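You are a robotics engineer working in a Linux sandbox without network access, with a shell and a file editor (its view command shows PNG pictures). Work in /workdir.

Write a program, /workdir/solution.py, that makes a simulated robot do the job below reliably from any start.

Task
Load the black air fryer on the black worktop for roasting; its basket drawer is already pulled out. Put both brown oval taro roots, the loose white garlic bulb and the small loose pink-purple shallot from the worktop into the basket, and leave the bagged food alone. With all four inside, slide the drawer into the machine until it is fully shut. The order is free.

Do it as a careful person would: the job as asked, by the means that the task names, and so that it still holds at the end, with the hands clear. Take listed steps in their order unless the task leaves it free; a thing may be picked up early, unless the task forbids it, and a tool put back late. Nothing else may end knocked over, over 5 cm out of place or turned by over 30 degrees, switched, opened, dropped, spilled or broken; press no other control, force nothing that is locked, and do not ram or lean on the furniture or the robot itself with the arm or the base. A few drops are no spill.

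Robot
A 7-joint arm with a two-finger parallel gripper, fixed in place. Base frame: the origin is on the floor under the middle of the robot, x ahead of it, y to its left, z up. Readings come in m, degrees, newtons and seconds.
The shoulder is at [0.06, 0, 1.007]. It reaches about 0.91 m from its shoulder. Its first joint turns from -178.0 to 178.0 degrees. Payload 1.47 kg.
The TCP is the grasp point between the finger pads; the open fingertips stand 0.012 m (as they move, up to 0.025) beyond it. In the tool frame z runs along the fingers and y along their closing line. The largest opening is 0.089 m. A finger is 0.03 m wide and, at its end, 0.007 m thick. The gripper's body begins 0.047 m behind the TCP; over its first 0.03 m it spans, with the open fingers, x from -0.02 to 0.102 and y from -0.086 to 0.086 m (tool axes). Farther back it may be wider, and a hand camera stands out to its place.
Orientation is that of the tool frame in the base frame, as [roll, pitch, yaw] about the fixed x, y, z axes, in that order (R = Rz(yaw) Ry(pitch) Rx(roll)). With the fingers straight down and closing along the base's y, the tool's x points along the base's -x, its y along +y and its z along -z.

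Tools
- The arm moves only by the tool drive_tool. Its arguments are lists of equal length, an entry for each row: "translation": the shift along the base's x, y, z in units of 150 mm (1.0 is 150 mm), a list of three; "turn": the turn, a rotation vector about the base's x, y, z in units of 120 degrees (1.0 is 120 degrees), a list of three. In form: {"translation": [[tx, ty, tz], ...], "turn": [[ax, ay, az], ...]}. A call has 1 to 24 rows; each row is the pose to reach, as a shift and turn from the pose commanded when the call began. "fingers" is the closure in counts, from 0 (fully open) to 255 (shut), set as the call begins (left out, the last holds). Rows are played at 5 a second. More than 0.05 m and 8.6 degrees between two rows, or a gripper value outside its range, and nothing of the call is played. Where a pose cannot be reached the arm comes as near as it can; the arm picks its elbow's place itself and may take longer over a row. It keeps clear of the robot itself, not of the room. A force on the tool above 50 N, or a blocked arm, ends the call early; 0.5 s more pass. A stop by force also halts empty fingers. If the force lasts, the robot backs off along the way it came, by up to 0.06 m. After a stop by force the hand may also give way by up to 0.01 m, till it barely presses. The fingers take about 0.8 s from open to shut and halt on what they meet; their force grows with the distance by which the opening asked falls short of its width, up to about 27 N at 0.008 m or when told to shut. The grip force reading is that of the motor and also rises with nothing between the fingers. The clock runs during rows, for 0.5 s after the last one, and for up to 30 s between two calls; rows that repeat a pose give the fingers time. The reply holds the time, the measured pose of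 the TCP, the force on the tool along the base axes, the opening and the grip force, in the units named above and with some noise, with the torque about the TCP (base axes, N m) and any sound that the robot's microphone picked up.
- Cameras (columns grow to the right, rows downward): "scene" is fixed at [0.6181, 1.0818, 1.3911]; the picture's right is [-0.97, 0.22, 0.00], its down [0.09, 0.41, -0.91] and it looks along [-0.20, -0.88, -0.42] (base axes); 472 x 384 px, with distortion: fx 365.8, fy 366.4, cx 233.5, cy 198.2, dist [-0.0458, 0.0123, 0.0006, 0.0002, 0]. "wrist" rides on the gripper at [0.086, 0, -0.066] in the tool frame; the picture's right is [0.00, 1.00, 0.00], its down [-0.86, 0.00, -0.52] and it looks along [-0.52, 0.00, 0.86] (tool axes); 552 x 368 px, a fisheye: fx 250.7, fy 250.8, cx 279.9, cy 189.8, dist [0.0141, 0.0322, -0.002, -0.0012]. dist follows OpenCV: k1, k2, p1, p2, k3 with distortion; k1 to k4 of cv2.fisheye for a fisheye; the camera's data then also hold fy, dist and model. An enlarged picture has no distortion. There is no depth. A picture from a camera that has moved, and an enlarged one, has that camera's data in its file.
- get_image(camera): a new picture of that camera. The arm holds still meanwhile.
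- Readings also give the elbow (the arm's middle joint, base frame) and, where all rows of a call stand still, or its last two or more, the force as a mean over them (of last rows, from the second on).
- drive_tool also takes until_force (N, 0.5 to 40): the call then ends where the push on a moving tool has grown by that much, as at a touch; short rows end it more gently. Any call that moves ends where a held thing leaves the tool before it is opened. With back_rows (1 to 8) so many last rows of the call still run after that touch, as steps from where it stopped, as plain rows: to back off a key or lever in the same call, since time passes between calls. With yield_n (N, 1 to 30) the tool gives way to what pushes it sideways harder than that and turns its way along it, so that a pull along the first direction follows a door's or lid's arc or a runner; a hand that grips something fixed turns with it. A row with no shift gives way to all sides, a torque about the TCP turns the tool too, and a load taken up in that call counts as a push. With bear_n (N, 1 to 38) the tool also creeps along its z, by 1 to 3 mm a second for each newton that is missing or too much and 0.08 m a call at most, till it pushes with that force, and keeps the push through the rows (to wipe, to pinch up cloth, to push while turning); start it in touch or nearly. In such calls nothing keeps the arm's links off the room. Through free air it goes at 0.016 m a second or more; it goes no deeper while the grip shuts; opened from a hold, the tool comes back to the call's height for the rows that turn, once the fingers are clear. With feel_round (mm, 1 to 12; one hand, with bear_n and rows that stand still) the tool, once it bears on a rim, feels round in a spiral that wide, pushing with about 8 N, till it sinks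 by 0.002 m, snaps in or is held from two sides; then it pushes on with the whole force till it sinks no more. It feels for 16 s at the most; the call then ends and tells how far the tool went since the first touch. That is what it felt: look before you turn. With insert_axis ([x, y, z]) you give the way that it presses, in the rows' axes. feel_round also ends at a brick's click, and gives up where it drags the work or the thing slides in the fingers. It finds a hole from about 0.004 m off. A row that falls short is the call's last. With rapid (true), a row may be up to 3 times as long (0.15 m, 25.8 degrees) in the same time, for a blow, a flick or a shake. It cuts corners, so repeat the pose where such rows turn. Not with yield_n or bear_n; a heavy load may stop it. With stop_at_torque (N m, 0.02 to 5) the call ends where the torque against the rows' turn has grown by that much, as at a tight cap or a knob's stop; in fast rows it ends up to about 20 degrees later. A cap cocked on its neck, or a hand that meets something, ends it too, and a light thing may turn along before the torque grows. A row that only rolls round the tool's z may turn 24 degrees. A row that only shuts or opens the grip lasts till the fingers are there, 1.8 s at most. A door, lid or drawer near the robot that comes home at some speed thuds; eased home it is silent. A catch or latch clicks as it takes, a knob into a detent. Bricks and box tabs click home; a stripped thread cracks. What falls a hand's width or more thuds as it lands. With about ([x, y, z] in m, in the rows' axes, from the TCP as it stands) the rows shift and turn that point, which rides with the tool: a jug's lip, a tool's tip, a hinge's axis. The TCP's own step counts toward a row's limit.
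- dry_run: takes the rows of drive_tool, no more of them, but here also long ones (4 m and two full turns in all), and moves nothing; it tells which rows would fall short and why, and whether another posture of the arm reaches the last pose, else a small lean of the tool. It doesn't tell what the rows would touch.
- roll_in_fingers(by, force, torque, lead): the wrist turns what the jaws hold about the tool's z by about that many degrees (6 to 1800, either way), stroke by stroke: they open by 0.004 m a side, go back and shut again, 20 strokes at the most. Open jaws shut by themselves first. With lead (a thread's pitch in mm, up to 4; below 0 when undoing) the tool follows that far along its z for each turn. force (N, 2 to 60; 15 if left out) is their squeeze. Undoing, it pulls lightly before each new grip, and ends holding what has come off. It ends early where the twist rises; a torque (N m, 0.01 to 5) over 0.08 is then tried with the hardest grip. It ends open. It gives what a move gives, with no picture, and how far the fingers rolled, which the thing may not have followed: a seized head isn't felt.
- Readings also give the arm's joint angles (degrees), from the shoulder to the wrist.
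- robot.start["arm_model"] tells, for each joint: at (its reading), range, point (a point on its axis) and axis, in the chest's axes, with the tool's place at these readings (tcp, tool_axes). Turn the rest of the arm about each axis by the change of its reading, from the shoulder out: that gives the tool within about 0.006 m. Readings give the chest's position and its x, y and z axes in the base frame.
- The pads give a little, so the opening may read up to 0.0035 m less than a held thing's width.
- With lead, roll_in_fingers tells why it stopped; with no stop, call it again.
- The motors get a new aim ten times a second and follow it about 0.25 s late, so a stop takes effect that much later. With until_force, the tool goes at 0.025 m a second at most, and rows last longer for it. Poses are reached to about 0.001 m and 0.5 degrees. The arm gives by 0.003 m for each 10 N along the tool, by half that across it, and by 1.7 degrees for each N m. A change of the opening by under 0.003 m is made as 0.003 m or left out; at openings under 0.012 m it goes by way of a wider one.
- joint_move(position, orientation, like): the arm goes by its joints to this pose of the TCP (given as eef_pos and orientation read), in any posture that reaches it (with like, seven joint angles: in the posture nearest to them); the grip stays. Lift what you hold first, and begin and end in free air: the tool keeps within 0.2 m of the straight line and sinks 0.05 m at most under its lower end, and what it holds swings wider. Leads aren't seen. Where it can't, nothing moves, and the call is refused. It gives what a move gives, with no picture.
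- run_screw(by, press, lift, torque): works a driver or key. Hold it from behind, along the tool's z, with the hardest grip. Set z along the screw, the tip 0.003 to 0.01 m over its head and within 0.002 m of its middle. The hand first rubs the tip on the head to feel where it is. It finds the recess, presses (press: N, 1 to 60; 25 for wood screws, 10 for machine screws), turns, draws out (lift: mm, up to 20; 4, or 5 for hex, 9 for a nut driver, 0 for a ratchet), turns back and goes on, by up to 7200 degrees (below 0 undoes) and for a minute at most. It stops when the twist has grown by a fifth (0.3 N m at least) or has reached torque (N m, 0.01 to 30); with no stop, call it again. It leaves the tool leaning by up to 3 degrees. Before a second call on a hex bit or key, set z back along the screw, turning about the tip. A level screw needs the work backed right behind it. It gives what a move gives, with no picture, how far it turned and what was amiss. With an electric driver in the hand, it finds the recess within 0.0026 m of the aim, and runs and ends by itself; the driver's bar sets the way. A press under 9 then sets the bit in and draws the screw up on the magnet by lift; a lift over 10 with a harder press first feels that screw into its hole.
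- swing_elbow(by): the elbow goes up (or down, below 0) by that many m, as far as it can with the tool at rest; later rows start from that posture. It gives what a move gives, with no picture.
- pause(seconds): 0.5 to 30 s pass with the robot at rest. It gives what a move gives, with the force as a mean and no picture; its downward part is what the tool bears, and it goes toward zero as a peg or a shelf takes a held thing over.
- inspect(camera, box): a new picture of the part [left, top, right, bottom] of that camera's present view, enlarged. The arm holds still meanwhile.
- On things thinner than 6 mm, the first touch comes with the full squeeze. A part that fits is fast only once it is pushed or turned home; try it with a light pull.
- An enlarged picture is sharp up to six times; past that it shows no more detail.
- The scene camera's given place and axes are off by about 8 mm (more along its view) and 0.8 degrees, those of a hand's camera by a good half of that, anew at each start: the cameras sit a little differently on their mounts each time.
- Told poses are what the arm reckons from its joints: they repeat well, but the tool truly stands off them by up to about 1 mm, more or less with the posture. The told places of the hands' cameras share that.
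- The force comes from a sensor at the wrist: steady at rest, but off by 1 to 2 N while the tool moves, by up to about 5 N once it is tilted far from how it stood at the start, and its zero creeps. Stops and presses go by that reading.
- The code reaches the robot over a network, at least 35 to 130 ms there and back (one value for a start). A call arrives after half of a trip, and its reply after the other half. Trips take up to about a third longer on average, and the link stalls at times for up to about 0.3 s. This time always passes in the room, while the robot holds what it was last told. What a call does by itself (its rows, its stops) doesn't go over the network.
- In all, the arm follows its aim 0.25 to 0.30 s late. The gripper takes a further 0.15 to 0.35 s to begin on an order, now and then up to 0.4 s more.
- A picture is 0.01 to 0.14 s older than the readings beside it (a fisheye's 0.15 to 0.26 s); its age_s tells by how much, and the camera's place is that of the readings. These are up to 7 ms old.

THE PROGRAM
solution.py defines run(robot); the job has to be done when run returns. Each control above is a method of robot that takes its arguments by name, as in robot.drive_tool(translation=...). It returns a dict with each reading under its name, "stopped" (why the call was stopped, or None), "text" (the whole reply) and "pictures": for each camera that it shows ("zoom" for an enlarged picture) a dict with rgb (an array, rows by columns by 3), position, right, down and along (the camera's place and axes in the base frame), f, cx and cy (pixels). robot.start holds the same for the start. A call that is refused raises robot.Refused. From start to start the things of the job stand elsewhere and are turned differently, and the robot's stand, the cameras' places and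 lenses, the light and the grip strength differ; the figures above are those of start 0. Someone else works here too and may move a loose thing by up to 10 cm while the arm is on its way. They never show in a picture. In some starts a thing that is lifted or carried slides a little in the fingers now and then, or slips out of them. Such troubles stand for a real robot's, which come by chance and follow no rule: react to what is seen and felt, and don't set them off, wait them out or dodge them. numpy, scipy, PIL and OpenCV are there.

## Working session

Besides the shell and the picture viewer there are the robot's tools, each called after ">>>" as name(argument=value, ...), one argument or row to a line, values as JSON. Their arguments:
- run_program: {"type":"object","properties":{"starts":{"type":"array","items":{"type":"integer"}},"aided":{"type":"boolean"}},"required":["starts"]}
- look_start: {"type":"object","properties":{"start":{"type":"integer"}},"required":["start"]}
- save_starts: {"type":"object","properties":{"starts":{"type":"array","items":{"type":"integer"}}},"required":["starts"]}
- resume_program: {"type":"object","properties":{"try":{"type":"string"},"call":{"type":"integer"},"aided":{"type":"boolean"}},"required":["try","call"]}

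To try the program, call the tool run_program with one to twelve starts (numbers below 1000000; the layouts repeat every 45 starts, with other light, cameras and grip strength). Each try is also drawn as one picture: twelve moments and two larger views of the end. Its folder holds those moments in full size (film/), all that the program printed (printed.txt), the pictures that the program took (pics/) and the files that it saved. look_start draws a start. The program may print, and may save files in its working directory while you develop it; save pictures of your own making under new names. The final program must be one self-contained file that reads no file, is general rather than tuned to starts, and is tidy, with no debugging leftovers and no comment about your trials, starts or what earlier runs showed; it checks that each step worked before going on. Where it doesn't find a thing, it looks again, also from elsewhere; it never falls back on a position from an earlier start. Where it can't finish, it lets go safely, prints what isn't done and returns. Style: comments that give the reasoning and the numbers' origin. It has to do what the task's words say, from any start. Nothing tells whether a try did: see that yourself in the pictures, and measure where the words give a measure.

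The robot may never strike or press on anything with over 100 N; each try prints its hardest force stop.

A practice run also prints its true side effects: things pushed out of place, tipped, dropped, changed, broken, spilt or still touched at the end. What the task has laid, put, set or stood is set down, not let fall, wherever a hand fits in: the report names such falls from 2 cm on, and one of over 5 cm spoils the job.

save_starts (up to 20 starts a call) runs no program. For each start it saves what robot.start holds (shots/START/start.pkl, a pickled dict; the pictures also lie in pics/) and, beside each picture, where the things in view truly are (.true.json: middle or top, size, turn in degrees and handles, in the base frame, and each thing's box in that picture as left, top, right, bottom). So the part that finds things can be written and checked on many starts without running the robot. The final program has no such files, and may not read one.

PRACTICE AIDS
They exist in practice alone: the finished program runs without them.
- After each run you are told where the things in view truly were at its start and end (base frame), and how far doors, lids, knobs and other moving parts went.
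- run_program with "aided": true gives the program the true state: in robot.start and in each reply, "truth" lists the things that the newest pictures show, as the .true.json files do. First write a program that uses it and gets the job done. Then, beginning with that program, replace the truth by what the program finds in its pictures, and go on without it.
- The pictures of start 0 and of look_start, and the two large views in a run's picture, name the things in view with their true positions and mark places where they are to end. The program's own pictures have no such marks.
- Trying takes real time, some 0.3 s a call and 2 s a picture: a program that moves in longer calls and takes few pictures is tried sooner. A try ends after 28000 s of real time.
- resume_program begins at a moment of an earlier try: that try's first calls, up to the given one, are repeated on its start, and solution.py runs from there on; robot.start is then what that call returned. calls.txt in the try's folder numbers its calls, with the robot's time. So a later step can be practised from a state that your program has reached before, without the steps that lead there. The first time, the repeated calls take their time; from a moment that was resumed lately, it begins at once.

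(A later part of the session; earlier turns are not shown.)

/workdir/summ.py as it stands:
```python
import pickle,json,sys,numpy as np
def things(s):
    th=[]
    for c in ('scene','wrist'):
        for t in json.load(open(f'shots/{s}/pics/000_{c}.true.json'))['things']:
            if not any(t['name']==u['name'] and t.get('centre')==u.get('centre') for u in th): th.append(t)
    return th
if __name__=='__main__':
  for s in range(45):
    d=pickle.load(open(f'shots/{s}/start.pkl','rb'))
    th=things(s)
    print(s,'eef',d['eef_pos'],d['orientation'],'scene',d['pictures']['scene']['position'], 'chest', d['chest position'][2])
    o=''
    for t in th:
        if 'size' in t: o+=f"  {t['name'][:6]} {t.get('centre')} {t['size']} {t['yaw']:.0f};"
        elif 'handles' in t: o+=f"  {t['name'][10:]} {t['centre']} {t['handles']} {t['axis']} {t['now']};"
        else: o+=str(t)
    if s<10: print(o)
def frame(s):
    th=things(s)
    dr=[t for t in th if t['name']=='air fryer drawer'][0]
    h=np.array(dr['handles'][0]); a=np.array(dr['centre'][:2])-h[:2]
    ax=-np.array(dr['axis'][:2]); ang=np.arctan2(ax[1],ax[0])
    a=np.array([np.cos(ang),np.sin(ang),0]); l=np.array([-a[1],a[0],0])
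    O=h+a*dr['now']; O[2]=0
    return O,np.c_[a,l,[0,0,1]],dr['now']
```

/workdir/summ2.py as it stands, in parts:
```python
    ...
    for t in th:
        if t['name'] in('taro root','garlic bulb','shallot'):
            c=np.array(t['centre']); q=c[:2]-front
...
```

View /workdir/v/a.png

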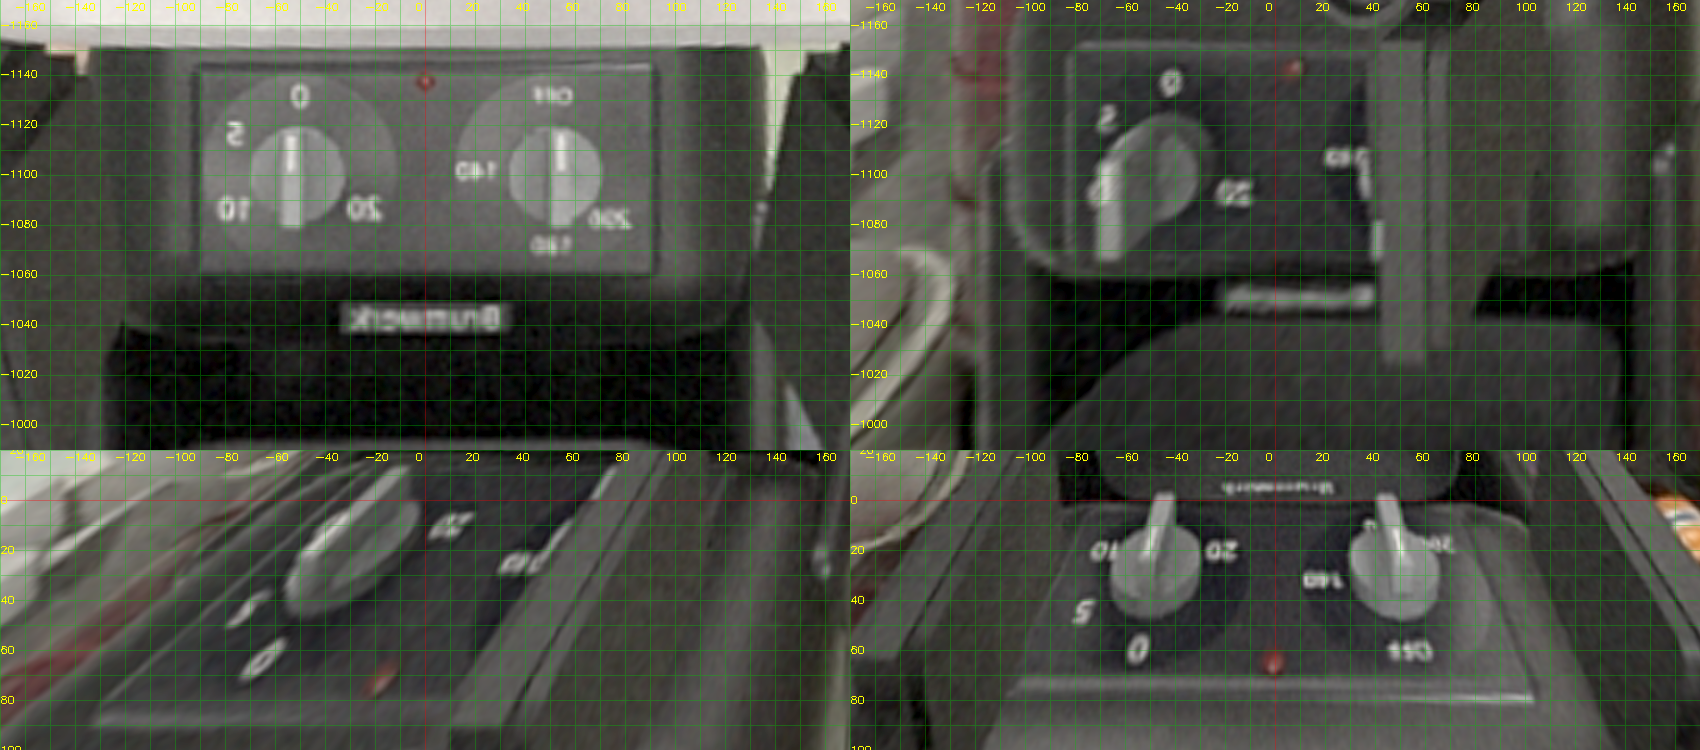

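```bash
cd /workdir; cat > dev/p1_model.py <<'E'
"""Load the air fryer with two taro roots, a garlic bulb and a shallot, then shut its drawer.

1. Find the fryer in the start pictures, then measure it from close by with the wrist camera.
2. Draw the drawer out to its end if it stands short of it: the hand needs the whole opening.
3. Thing by thing: look, choose a grasp that clears the clutter, carry, set down in the basket.
4. Count the things in the basket, push the drawer home and see that it stays there.

Lengths are in m and angles in radians unless a name or a call says degrees. A hand pose is
[x, y, z, lean_x, lean_y, spin] in the base frame: the TCP, the way and the angle by which the
wrist leans from upright, and the bearing of the wrist camera round the tool's axis.
"""
import itertools
from dataclasses import dataclass, field

import cv2
import numpy as np
from scipy import ndimage, optimize
from scipy.spatial.transform import Rotation

DEG = np.pi / 180

# ---------------------------------------------------------------------------------------------
# Sizes, measured in calibrated pictures. They are given in the fryer's frame: the origin is on
# the floor under the handle's bar when the drawer is shut, "in" runs the way the drawer shuts,
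# "left" along the worktop to the loose things, z up. Where that frame lies is seen at run time.
# ---------------------------------------------------------------------------------------------
WORKTOP_Z = 0.82
WORKTOP_EDGE = -0.064
TRAVEL = 0.2
HANDLE_Z, HANDLE_RADIUS, HANDLE_HALF = 0.955, 0.008, 0.055
PANEL_FRONT, PANEL_BACK, PANEL_HALF, PANEL_Z = 0.047, 0.065, 0.133, (0.835, 1.005)
BASKET_MIDDLE, BASKET_INSIDE, BASKET_OUTSIDE = 0.19, 0.113, 0.123
BASKET_FLOOR, BASKET_RIM = 0.848, 0.958
DIAL_FACE, DIAL_LEFT, DIAL_Z, DIAL_RADIUS = 0.038, 0.052, 1.103, 0.019

# Boxes are (low corner, high corner).
FRYER_BOXES = [
    ((0.049, -0.150, 1.035), (0.352, 0.150, 1.200)),    # housing
    ((0.068, 0.135, 0.820), (0.352, 0.163, 1.070)),     # side walls
    ((0.068, -0.163, 0.820), (0.352, -0.135, 1.070)),
    ((0.022, 0.032, 1.082), (0.050, 0.072, 1.124)),     # dials, which must not be touched
    ((0.022, -0.072, 1.082), (0.050, -0.032, 1.124)),
]
DRAWER_BOXES = [                                        # when shut; the basket is added to these
    ((PANEL_FRONT, -PANEL_HALF, PANEL_Z[0]), (PANEL_BACK, PANEL_HALF, PANEL_Z[1])),
    ((-HANDLE_RADIUS, -HANDLE_HALF - HANDLE_RADIUS, HANDLE_Z - HANDLE_RADIUS),
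     (PANEL_FRONT, HANDLE_HALF + HANDLE_RADIUS, HANDLE_Z + HANDLE_RADIUS)),
]
# The kitchen's standing clutter, which the hand keeps out of. It is placed by the worktop's
# edge and not by the fryer's turn, because the fryer may stand askew.
ROOM_BOXES = [
    ((0.141, 0.178, 0.82), (0.242, 0.300, 1.01)),       # bag of chillies
    ((0.270, 0.160, 0.82), (0.450, 0.900, 1.10)),       # bags and jars along the wall
    ((-0.085, -0.410, 0.82), (0.160, -0.185, 1.03)),    # rice cooker
    ((-0.050, 0.020, 1.44), (0.040, 0.235, 1.90)),      # market bag, hanging overhead
    ((0.060, -0.400, 1.48), (0.450, 0.900, 1.90)),      # wall shelf
]
ROOM_CYLINDERS = [                                      # in, left, radius, foot, top
    (0.217, 0.349, 0.023, 0.82, 1.00),                  # sauce bottle
    (0.181, 0.480, 0.086, 0.82, 0.97),                  # tin
    (0.181, 0.480, 0.096, 0.97, 1.07),                  # bag of eggs on the tin
    (0.032, 0.626, 0.035, 0.82, 0.94),                  # jar
    (0.143, 0.635, 0.032, 0.82, 1.04),                  # water bottle
]

# Half length, half width and half height of each kind, and how many the job asks for.
HALF_SIZE = {"taro root": (0.032, 0.023, 0.021),
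             "garlic bulb": (0.023, 0.023, 0.017),
             "shallot": (0.016, 0.014, 0.013)}
WANTED = {"taro root": 2, "garlic bulb": 1, "shallot": 1}

FULL_GAP = 0.089
PAD_HALF_WIDTH, PAD_THICKNESS = 0.016, 0.007


class Unfinished(Exception):
    """The job cannot go on; the message says why."""


def unit(v):
    return v / np.linalg.norm(v, axis=-1, keepdims=True)


def dot(a, b):
    return np.sum(a * b, axis=-1, keepdims=True)


def wrap(angle, period=2 * np.pi):
    return (angle + period / 2) % period - period / 2


def grid(*axes):
    return np.array(list(itertools.product(*axes)), float)


@dataclass
class Frame:
    """An upright frame on the floor."""
    x: float
    y: float
    yaw: float

    def axes(self):
        c, s = np.cos(self.yaw), np.sin(self.yaw)
        return np.array([[c, -s, 0], [s, c, 0], [0, 0, 1]])

    def to_base(self, points):
        return np.asarray(points, float) @ self.axes().T + (self.x, self.y, 0)

    def from_base(self, points):
        return (np.asarray(points, float) - (self.x, self.y, 0)) @ self.axes()


@dataclass(eq=False)
class Thing:
    kind: str
    centre: np.ndarray
    heading: float = 0.0        # bearing of its long axis

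    @property
    def half(self):
        return np.array(HALF_SIZE[self.kind])

    def axes(self):
        return Frame(0, 0, self.heading).axes()


# ---------------------------------------------------------------------------------------------
# The robot's shape
# ---------------------------------------------------------------------------------------------
def tool_axes(poses):
    """Rotation matrices (columns: the tool's x, y, z) of one pose or many."""
    poses = np.asarray(poses, float)
    flat = poses.reshape(-1, 6)
    zero = np.zeros(len(flat))
    lean = Rotation.from_rotvec(np.c_[-flat[:, 4], flat[:, 3], zero])
    spin = Rotation.from_rotvec(np.c_[zero, zero, flat[:, 5]])
    return ((lean * spin).as_matrix() * (1, -1, -1)).reshape(poses.shape[:-1] + (3, 3))


def linkage(gap):
    """Angle of the fingers' 55 mm links from the tool's axis, and the fingertips' tool z."""
    angle = np.arcsin((0.0355 - (FULL_GAP - gap) / 2) / 0.055)
    return angle, 0.055 * np.cos(angle) - 0.030


def rod(start, end, radius, count):
    """Balls (x, y, z, radius) along a line."""
    return np.c_[np.linspace(start, end, count), np.full(count, radius)]


def finger_balls(gap):
    """Both fingers as balls in the tool frame, after enlarged pictures of the hand."""
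    angle, tip = linkage(gap)
    y = gap / 2
    knuckle = (0, 0.035 + 0.052 * np.sin(angle + 0.41), -0.091 + 0.052 * np.cos(angle + 0.41))
    parts = [rod((0, y + 0.012, tip - 0.045), knuckle, 0.008, 4), rod(knuckle, (0, 0.047, -0.085), 0.008, 3)]
    for x in (-0.0125, 0, 0.0125):
        parts.append(rod((x, y + 0.0035, tip - 0.0035), (x, y + 0.0035, tip - 0.036), 0.0036, 4))
    for x in (-0.007, 0.007):
        parts.append(rod((x, y + 0.009, tip - 0.012), (x, y + 0.012, tip - 0.046), 0.006, 3))
    one = np.vstack(parts)
    return np.vstack([one, one * (1, -1, 1, 1)])


def body_balls():
    """The rest of the hand: its tapering body, the box on its back, the camera and the flange."""
    parts = [rod((sx * 0.012, y, -0.059), (sx * 0.026, y, -0.140), 0.012, 6)
             for sx in (-1, 1) for y in (-0.038, -0.019, 0, 0.019, 0.038)]
    parts += [rod((-0.052, y, -0.085), (-0.052, y, -0.113), 0.005, 3) for y in (-0.012, 0.012)]
    parts += [rod((0.091, -0.007, -0.080), (0.091, 0.007, -0.080), 0.018, 2),
              rod((0.040, 0, -0.116), (0.075, 0, -0.091), 0.009, 4),
              rod((0, -0.043, -0.162), (0, 0.043, -0.162), 0.010, 2),
              rod((0, 0, -0.160), (0, 0, -0.265), 0.040, 5)]
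    return np.vstack(parts)


BODY_BALLS = body_balls()


class ArmModel:
    """The arm with its elbow up, which is the posture its controller settles in."""

    def __init__(self, start):
        model = start["arm_model"]
        joints = np.array(model["point"])
        self.shoulder = np.array(start["chest position"]) + joints[1] @ np.array(start["chest axes"])
        self.upper = np.linalg.norm(joints[3] - joints[1])
        self.fore = np.linalg.norm(joints[5] - joints[3])
        self.fore_bend = np.arccos(unit(joints[5] - joints[3]) @ model["axis"][4])
        hand, z = np.array(model["tcp"]) - joints[5], np.array(model["tool_axes"][2])
        self.hand_length = hand @ z
        self.hand_offset = np.linalg.norm(hand - self.hand_length * z)

    def posture(self, poses):
        """The wrist's place, the forearm's direction, joints 6 and 7 and the reach to spare."""
        axes = tool_axes(poses)
        x, y, z = axes[..., 0], axes[..., 1], axes[..., 2]
        flange = poses[..., :3] - self.hand_length * z
        forearm = unit(flange - self.shoulder)
        for _ in range(4):      # the wrist's offset and the forearm's direction depend on each other
            outward = unit(forearm - dot(forearm, z) * z)
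            wrist = flange - self.hand_offset * outward
            span = np.linalg.norm(wrist - self.shoulder, axis=-1, keepdims=True)
            along = (wrist - self.shoulder) / span
            up = unit((0, 0, 1) - along[..., 2:] * along)
            cosine = (self.fore ** 2 + span ** 2 - self.upper ** 2) / (2 * self.fore * span)
            dip = np.arccos(np.clip(cosine, -1, 1)) + self.fore_bend
            forearm = np.cos(dip) * along - np.sin(dip) * up
        joint6 = np.arccos(dot(forearm, z))[..., 0]
        joint7 = -np.arctan2(dot(outward, y), dot(outward, x))[..., 0]
        return wrist, forearm, joint6, joint7, self.upper + self.fore - span[..., 0]

    def bearing(self, poses):
        return np.arctan2(poses[..., 1] - self.shoulder[1], poses[..., 0] - self.shoulder[0])

    def unwound(self, poses, joint7=None):
        """The same poses with the spin counted as joint 7 counts it, so that no way between
        two of them runs over that joint's stop."""
        poses = np.array(poses, float)
        near = self.bearing(poses) - (self.posture(poses)[3] if joint7 is None else joint7)
        poses[..., 5] = near + wrap(poses[..., 5] - near)
        return poses

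    def pose(self, frame, local):
        """Base-frame poses of poses given in a frame."""
        local = np.asarray(local, float)
        lean = local[..., 3:5] @ frame.axes()[:2, :2].T
        return self.unwound(np.concatenate([frame.to_base(local[..., :3]), lean, local[..., 5:] + frame.yaw], -1))


# ---------------------------------------------------------------------------------------------
# Clearance and planning
# ---------------------------------------------------------------------------------------------
def box_distance(points, low, high):
    low, high = np.array(low, np.float32), np.array(high, np.float32)
    out = np.abs(points - (low + high) / 2) - (high - low) / 2
    return np.linalg.norm(np.maximum(out, 0), axis=-1) + np.minimum(out.max(-1), 0)


def slab(flat, z, foot, top):
    """Distance to an upright prism from the distance to its outline."""
    tall = np.maximum(foot - z, z - top)
    return np.hypot(np.maximum(flat, 0), np.maximum(tall, 0)) + np.minimum(np.maximum(flat, tall), 0)


@dataclass
class World:
    arm: ArmModel
    fryer: Frame
    room: Frame
    opening: float
    things: list = field(default_factory=list)

    def in_basket(self, point):
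        local = self.fryer.from_base(point)
        return bool(max(abs(local[0] - BASKET_MIDDLE + self.opening), abs(local[1])) < BASKET_INSIDE
                    and local[2] > BASKET_FLOOR)

    def distance(self, points, skip=None, drawer=True):
        """From points to the nearest obstacle, leaving out the worktop and the basket's floor."""
        local = self.fryer.from_base(points).astype(np.float32)
        room = self.room.from_base(points).astype(np.float32)
        found = [box_distance(local, *box) for box in FRYER_BOXES]
        found += [box_distance(room, *box) for box in ROOM_BOXES]
        found += [slab(np.hypot(room[..., 0] - a, room[..., 1] - b) - radius, room[..., 2], foot, top)
                  for a, b, radius, foot, top in ROOM_CYLINDERS]
        if drawer:
            local[..., 0] += self.opening
            found += [box_distance(local, *box) for box in DRAWER_BOXES]
            # The basket's wall is a ring round a square whose corners have a 20 mm radius.
            middle, corner = (BASKET_INSIDE + BASKET_OUTSIDE) / 2, 0.02
            ring = box_distance(local[..., :2] - np.float32((BASKET_MIDDLE, 0)),
                                (corner - middle,) * 2, (middle - corner,) * 2) - corner
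            found.append(slab(np.abs(ring) - (BASKET_OUTSIDE - middle), local[..., 2], WORKTOP_Z, BASKET_RIM))
        for thing in self.things:
            if thing is not skip:
                offset = ((points - thing.centre) @ thing.axes()).astype(np.float32)
                scaled = np.linalg.norm(offset / thing.half.astype(np.float32), axis=-1) + 1e-6
                found.append(np.linalg.norm(offset, axis=-1) * (1 - 1 / scaled))
        return np.min(found, axis=0)

    def clearance(self, poses, gap, load=None, skip=None, drawer=True):
        """The least room round hand, load and forearm at each pose; below zero also where the
        arm is too near a limit of its own."""
        poses = np.asarray(poses, float)
        shape, poses = poses.shape[:-1], poses.reshape(-1, 6)
        return np.concatenate([self._clearance(poses[i:i + 1000], gap, load, skip, drawer)
                               for i in range(0, len(poses), 1000)]).reshape(shape)

    def _clearance(self, poses, gap, load, skip, drawer):
        balls = np.vstack([BODY_BALLS, finger_balls(gap)] + ([] if load is None else [load]))
        hand = poses[:, None, :3] + balls[:, :3] @ tool_axes(poses).transpose(0, 2, 1)
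        wrist, forearm, joint6, joint7, spare = self.arm.posture(poses)
        links = wrist[:, None] - np.linspace(0, 0.3, 7)[:, None] * forearm[:, None]
        radii = np.r_[balls[:, 3], np.full(7, 0.06)]
        room = (self.distance(np.hstack([hand, links]), skip, drawer) - radii).min(1)
        # Only fingers and load may come down to the worktop. The robot's own column is 0.09 thick.
        body = hand[:, :len(BODY_BALLS)]
        above = (body[..., 2] - BODY_BALLS[:, 3]).min(1) - WORKTOP_Z
        column = np.linalg.norm(body[..., :2] - self.arm.shoulder[:2], axis=-1).min(1) - 0.11
        # Keep off the stretched elbow, the straight wrist and joint 7's stop (175 degrees).
        limits = np.min([spare - 0.012, joint6 - 20 * DEG, 165 * DEG - np.abs(joint7), 0.46 - spare], axis=0)
        return np.min([room, above, column, np.where(limits < 0, limits, 1)], axis=0)


def between(poses, step=0.012, turn=6 * DEG):
    """Poses along straight legs through the given ones, without the first."""
    out = []
    for a, b in zip(poses[:-1], poses[1:]):
        count = max(np.linalg.norm(b[:3] - a[:3]) / step, (np.hypot(*(b - a)[3:5]) + abs(b[5] - a[5])) / turn, 1)
        out.append(np.linspace(a, b, int(np.ceil(count)) + 1)[1:])
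    return np.vstack(out)


def shifted(poses, by):
    out = np.array(poses, float)
    out[..., :3] += by
    return out


def leans(*degrees):
    """Upright, and each of these leans in twelve directions."""
    ways = np.arange(12) * 30 * DEG
    return np.vstack([[0, 0]] + [d * DEG * np.c_[np.cos(ways), np.sin(ways)] for d in degrees])


def extent(half, axes, directions):
    """How far an ellipsoid reaches from its centre along directions."""
    return np.linalg.norm(np.einsum("...ij,...i->...j", axes, directions) * half, axis=-1)


def tip_drop(axes, gap):
    """How far the lowest corner of a fingertip lies under the TCP."""
    return (-linkage(gap)[1] * axes[..., 2, 2] + PAD_HALF_WIDTH * np.abs(axes[..., 2, 0])
            + (gap / 2 + PAD_THICKNESS) * np.abs(axes[..., 2, 1]))


AMPLE = 0.016           # more room than this is no gain: sight and arm together err by about 4 mm
LEAST_ROOM = 0.003
TIP_ROOM = 0.003        # under the fingertips, which the arm places to 1 mm
CARRY_Z = 1.015         # a load hangs up to 0.04 under the TCP and has to clear the basket's rim


@dataclass
class Grasp:
    thing: Thing
    pose: np.ndarray
    hover: np.ndarray
    open_gap: float
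    width: float
    room: float
    score: float

    def held(self):
        """The thing's centre and axes in the tool frame."""
        axes = tool_axes(self.pose)
        return (self.thing.centre - self.pose[:3]) @ axes, axes.T @ self.thing.axes()

    def load(self):
        """The held thing as balls in the tool frame."""
        centre, axes = self.held()
        length, width, _ = self.thing.half
        return rod(centre - (length - width) * axes[:, 0], centre + (length - width) * axes[:, 0], width, 3)


def best_of(scores, room, full_room, keep=40):
    """Index, room and score of the best candidate. `room` is a cheap upper bound of what
    `full_room(indices)` gives, so the costly test is only made while it can still matter."""
    bound = scores + np.minimum(room, AMPLE)
    order = np.argsort(-bound)
    best = (order[0], -1.0, -np.inf)
    for i in range(0, min(len(order), 12 * keep), keep):
        batch = order[i:i + keep]
        if bound[batch[0]] <= best[2]:
            break
        rooms = np.minimum(room[batch], full_room(batch))
        total = scores[batch] + np.minimum(rooms, AMPLE)
        if total.max() > best[2]:
            best = (batch[total.argmax()], rooms[total.argmax()], total.max())
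    return best


def plan_grasp(world, thing):
    """The best way to take a thing across its width, coming in along the fingers."""
    if thing.kind == "taro root":   # the jaws turn it square by themselves from up to 20 degrees off
        skew = np.tile(np.arange(-20, 21, 10) * DEG, 2)
        spins = thing.heading + skew + np.repeat([0, np.pi], 5)
    else:
        spins = np.arange(24) * 15 * DEG
        skew = np.zeros(24)
    tilts = leans(8, 16, 24, 32, 40)
    spin_index, tilt_index = grid(range(len(spins)), range(len(tilts))).astype(int).T
    poses = np.c_[np.tile(thing.centre, (len(spin_index), 1)), tilts[tilt_index], spins[spin_index]]
    axes = tool_axes(poses)
    width = 2 * thing.half[1]
    open_gap = 2 * (thing.half[0] if thing.kind == "shallot" else thing.half[1]) + 0.02

    # Go as deep as the worktop allows, up to 18 mm of pad beyond the thing's middle.
    tip = linkage(width)[1]
    back = (WORKTOP_Z + TIP_ROOM + tip_drop(axes, width) - thing.centre[2]) / -axes[:, 2, 2]
    back = np.maximum(back, (WORKTOP_Z + TIP_ROOM + tip_drop(axes, open_gap) - thing.centre[2]) / -axes[:, 2, 2])
    bite = np.minimum(tip - back, 0.018)
    poses = world.arm.unwound(shifted(poses, -(tip - bite)[:, None] * axes[..., 2]))
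    hovers = shifted(poses, -0.07 * axes[..., 2])

    # Costs are in metres of room that they are worth giving up.
    scores = (-0.004 * np.hypot(poses[:, 3], poses[:, 4]) / (30 * DEG)
              - 0.004 * (skew[spin_index] / (20 * DEG)) ** 2
              - 1.5 * np.maximum(0.008 - bite, 0) - np.where(bite < 0.002, 1, 0)
              - 0.001 * np.abs(wrap(poses[:, 5] - world.fryer.yaw - 120 * DEG)))
    room = world.clearance(poses, open_gap, skip=thing)

    def way_in(batch):
        return world.clearance(np.linspace(poses[batch], hovers[batch], 6)[1:], open_gap, skip=thing).min(0)

    index, room, score = best_of(scores, room, way_in)
    return Grasp(thing, poses[index], hovers[index], open_gap, width, room, score)


@dataclass
class Placing:
    pose: np.ndarray
    over: np.ndarray
    open_gap: float
    thing: Thing
    room: float


def plan_placing(world, grasp):
    """A free spot on the basket's floor and a way down to it for the held thing."""
    open_gap = grasp.width + 0.012
    centre, held_axes = grasp.held()
    spots = grid(np.arange(0.11, 0.23, 0.015) - world.opening, np.linspace(-0.075, 0.075, 11))
    spins = np.r_[60:151:15, -60:-151:-15] * DEG
    turns = np.array([(*lean, spin) for lean in leans(8, 16, 24) for spin in spins])
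    local = np.c_[np.zeros((len(turns), 3)), turns]
    axes = tool_axes(local)
    offset = axes @ centre
    rest = BASKET_FLOOR + extent(grasp.thing.half, axes @ held_axes, np.array([0, 0, 1.0]))
    lowest = BASKET_FLOOR + TIP_ROOM + tip_drop(axes, open_gap)
    height = np.maximum(rest - offset[:, 2], lowest)
    fall = height + offset[:, 2] - BASKET_FLOOR - grasp.thing.half[2]

    # Spots next to what is in the basket already are left out before the costly tests.
    lying = world.fryer.to_base(np.c_[spots, np.full(len(spots), BASKET_FLOOR + 0.02)])
    spots = spots[world.distance(lying, skip=grasp.thing) > grasp.thing.half[1] + LEAST_ROOM]
    if not len(spots):
        raise Unfinished("no free spot is left in the basket")
    spot_index, turn_index = grid(range(len(spots)), range(len(turns))).astype(int).T
    local = np.c_[spots[spot_index] - offset[turn_index, :2], height[turn_index], turns[turn_index]]
    # Filling the basket from its sides keeps the middle, where the hand has most room, for last.
    scores = (0.05 * np.abs(spots[spot_index, 1]) - 0.5 * fall[turn_index]
              - 0.002 * np.hypot(local[:, 3], local[:, 4]) / (24 * DEG))
    poses = world.arm.pose(world.fryer, local)
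    scores -= 0.001 * np.abs(poses[:, 5] - grasp.pose[5])
    return poses, scores
E
python3 - <<'E'
import sys,time; sys.path.insert(0,'/workdir/dev'); sys.path.insert(0,'/workdir')
from p1_model import *
from summ import *
import pickle
def world_of(s):
    d=pickle.load(open(f'/workdir/shots/{s}/start.pkl','rb'))
    O,F,now=frame(s); fr=Frame(O[0],O[1],np.arctan2(F[1,0],F[0,0]))
    room=Frame(O[0],O[1],round(fr.yaw/(np.pi/4))*np.pi/4)
    th=[Thing(t['name'],np.array(t['centre']),t['yaw']*DEG) for t in things(s) if t['name'] in WANTED]
    return World(ArmModel(d),fr,room,0.2,th),d
w,d=world_of(0)
p=np.array(d['eef_pos']+[0,0,np.pi]); print(w.arm.__dict__,w.arm.posture(p[None]),np.radians(d['joint angles']))
for s in range(45):
    w,d=world_of(s); t0=time.time(); o=''
    while w.things:
        g=max((plan_grasp(w,t) for t in w.things),key=lambda g:g.score)
        w.things.remove(g.thing)
        o+=f"{g.thing.kind[0]} r{g.room*1000:.0f} s{g.score*1000:.0f} lean{np.hypot(*g.pose[3:5])/DEG:.0f} sp{(g.pose[5]-w.fryer.yaw)/DEG:.0f} | "
    print(s,o,round(time.time()-t0,1))
E
```

```text
{'shoulder': array([ 5.9800e-02, -1.2000e-05,  1.0071e+00]), 'upper': np.float64(0.2976331970731759), 'fore': np.float64(0.3511812210241317), 'fore_bend': np.float64(0.22244246225007366), 'hand_length': np.float64(0.24678550000000002), 'hand_offset': np.float64(0.07601716934288034)} (array([[0.17028201, 0.17719323, 1.5469855 ]]), array([[0.45080355, 0.72305659, 0.52341697]]), array([2.12165253]), array([-2.12829412]), array([0.06994973])) [ 1.00530965e+00 -3.19395253e-01  5.23598776e-03  1.33866754e+00
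  1.74532925e-03  2.12232037e+00 -2.12930169e+00]
0 t r42 s15 lean0 sp150 | t r46 s15 lean0 sp61 | g r16 s14 lean8 sp120 | s r25 s14 lean8 sp60 |  2.2
1 t r21 s15 lean0 sp89 | t r67 s14 lean8 sp182 | s r14 s11 lean8 sp150 | g r14 s10 lean24 sp105 |  2.2
2 t r16 s16 lean0 sp103 | t r63 s13 lean16 sp144 | g r21 s12 lean16 sp30 | s r13 s11 lean8 sp120 |  2.2
3 g r19 s15 lean0 sp150 | t r47 s15 lean0 sp90 | t r72 s15 lean0 sp155 | s r-3 s-7 lean8 sp90 |  1.9
4 g r36 s16 lean0 sp120 | s r22 s16 lean0 sp120 | t r22 s15 lean0 sp52 | t r48 s13 lean16 sp152 |  1.7
5 g r20 s15 lean8 sp120 | t r59 s15 lean0 sp182 | t r16 s13 lean8 sp57 | s r14 s3 lean24 sp210 |  1.9
6 t r15 s15 lean0 sp117 | s r34 s15 lean8 sp120 | g r17 s13 lean16 sp150 | t r17 s12 lean16 sp90 |  1.9
7 t r42 s16 lean0 sp123 | s r17 s15 lean8 sp120 | g r22 s15 lean8 sp135 | t r46 s12 lean16 sp201 |  1.9
8 g r17 s15 lean8 sp135 | t r22 s14 lean8 sp179 | s r20 s13 lean8 sp120 | t r18 s12 lean24 sp76 |  1.8
9 g r18 s15 lean8 sp135 | t r17 s12 lean16 sp73 | t r7 s-1 lean24 sp181 | s r-3 s-13 lean24 sp180 |  2.0
10 g r33 s16 lean0 sp120 | t r22 s15 lean0 sp69 | s r29 s14 lean8 sp90 | t r59 s15 lean0 sp201 |  1.8
11 t r43 s16 lean0 sp93 | t r36 s14 lean0 sp33 | g r10 s7 lean16 sp151 | s r17 s6 lean24 sp151 |  2.2
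12 s r36 s16 lean0 sp120 | t r19 s15 lean0 sp75 | t r57 s15 lean0 sp74 | g r16 s14 lean8 sp195 |  1.9
13 g r19 s16 lean0 sp105 | s r20 s16 lean0 sp120 | t r19 s15 lean0 sp125 | t r55 s14 lean8 sp147 |  1.7
14 g r17 s15 lean0 sp180 | t r41 s15 lean0 sp90 | s r31 s16 lean0 sp120 | t r73 s15 lean0 sp178 |  1.7
15 s r33 s16 lean0 sp120 | g r25 s15 lean8 sp120 | t r29 s13 lean16 sp157 | t r-11 s-13 lean8 sp176 |  1.6
16 g r20 s16 lean0 sp120 | s r18 s15 lean0 sp165 | t r66 s15 lean0 sp42 | t r24 s13 lean16 sp185 |  1.6
17 t r31 s16 lean0 sp99 | g r20 s15 lean8 sp121 | s r32 s14 lean8 sp61 | t r18 s13 lean16 sp65 |  1.9
18 g r21 s16 lean0 sp135 | t r53 s16 lean0 sp92 | s r25 s14 lean8 sp105 | t r-4 s-12 lean16 sp53 |  1.8
19 g r20 s16 lean0 sp135 | t r52 s15 lean0 sp170 | t r46 s15 lean0 sp204 | s r25 s14 lean8 sp90 |  1.9
20 s r34 s16 lean0 sp120 | g r17 s16 lean0 sp135 | t r73 s15 lean0 sp163 | t r28 s13 lean16 sp58 |  1.7
21 s r19 s15 lean0 sp60 | t r33 s15 lean0 sp181 | g r23 s15 lean8 sp120 | t r37 s14 lean0 sp208 |  1.8
22 g r36 s16 lean0 sp120 | t r17 s15 lean8 sp111 | t r23 s15 lean8 sp99 | s r26 s14 lean8 sp180 |  1.9
23 g r20 s16 lean0 sp135 | t r25 s15 lean0 sp91 | t r28 s14 lean8 sp183 | s r21 s11 lean16 sp120 |  1.9
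24 g r21 s16 lean0 sp120 | t r28 s15 lean0 sp76 | t r16 s11 lean24 sp88 | s r38 s9 lean16 sp195 |  1.9
25 t r49 s16 lean0 sp109 | g r17 s14 lean8 sp90 | s r19 s14 lean8 sp60 | t r3 s-3 lean24 sp184 |  1.9
26 t r25 s15 lean8 sp133 | g r17 s15 lean8 sp135 | t r57 s16 lean0 sp97 | s r5 s-4 lean24 sp105 |  2.0
27 t r64 s15 lean0 sp86 | t r17 s13 lean16 sp194 | g r15 s11 lean24 sp165 | s r16 s9 lean16 sp45 |  2.2
28 t r51 s15 lean0 sp154 | s r40 s15 lean8 sp121 | g r22 s12 lean24 sp151 | t r16 s7 lean24 sp163 |  1.9
29 g r19 s15 lean8 sp135 | t r20 s14 lean8 sp160 | t r18 s13 lean16 sp76 | s r19 s10 lean16 sp75 |  1.9
30 s r37 s16 lean0 sp120 | t r32 s15 lean0 sp52 | t r20 s15 lean8 sp103 | g r16 s13 lean16 sp135 |  1.9
31 s r39 s16 lean0 sp120 | g r16 s15 lean8 sp135 | t r20 s14 lean16 sp138 | t r4 s-2 lean16 sp129 |  1.7
32 g r22 s16 lean0 sp121 | s r41 s16 lean0 sp121 | t r19 s13 lean8 sp219 | t r52 s15 lean0 sp182 |  1.7
33 g r16 s15 lean0 sp166 | t r20 s15 lean0 sp172 | t r41 s13 lean8 sp202 | s r42 s10 lean16 sp91 |  1.9
34 g r41 s16 lean0 sp120 | t r58 s15 lean0 sp165 | t r30 s14 lean0 sp198 | s r-15 s-18 lean8 sp150 |  1.9
35 g r30 s15 lean8 sp120 | t r18 s14 lean0 sp27 | t r72 s15 lean0 sp87 | s r33 s10 lean16 sp180 |  1.9
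36 g r41 s16 lean0 sp122 | s r26 s16 lean0 sp122 | t r28 s14 lean16 sp110 | t r26 s14 lean8 sp201 |  1.7
37 g r18 s16 lean0 sp120 | t r73 s16 lean0 sp142 | t r48 s15 lean0 sp152 | s r10 s1 lean24 sp105 |  1.9
38 s r18 s16 lean0 sp105 | t r31 s15 lean0 sp159 | g r18 s15 lean8 sp120 | t r28 s12 lean16 sp58 |  1.8
39 s r46 s16 lean0 sp120 | g r21 s15 lean0 sp75 | t r22 s15 lean0 sp175 | t r38 s11 lean24 sp172 |  1.7
40 t r28 s15 lean0 sp47 | s r16 s13 lean8 sp165 | g r14 s13 lean8 sp150 | t r20 s7 lean32 sp84 |  2.0
41 t r56 s14 lean8 sp163 | g r23 s13 lean16 sp180 | s r20 s9 lean16 sp45 | t r16 s5 lean24 sp204 |  2.0
42 s r55 s16 lean0 sp120 | g r16 s15 lean8 sp120 | t r28 s13 lean16 sp184 | t r22 s12 lean24 sp91 |  1.6
43 s r24 s16 lean0 sp120 | t r68 s15 lean0 sp205 | t r23 s14 lean8 sp93 | g r21 s13 lean16 sp150 |  1.9
44 t r55 s15 lean0 sp57 | t r18 s14 lean8 sp195 | g r21 s12 lean24 sp165 | s r32 s9 lean16 sp195 |  2.2
```

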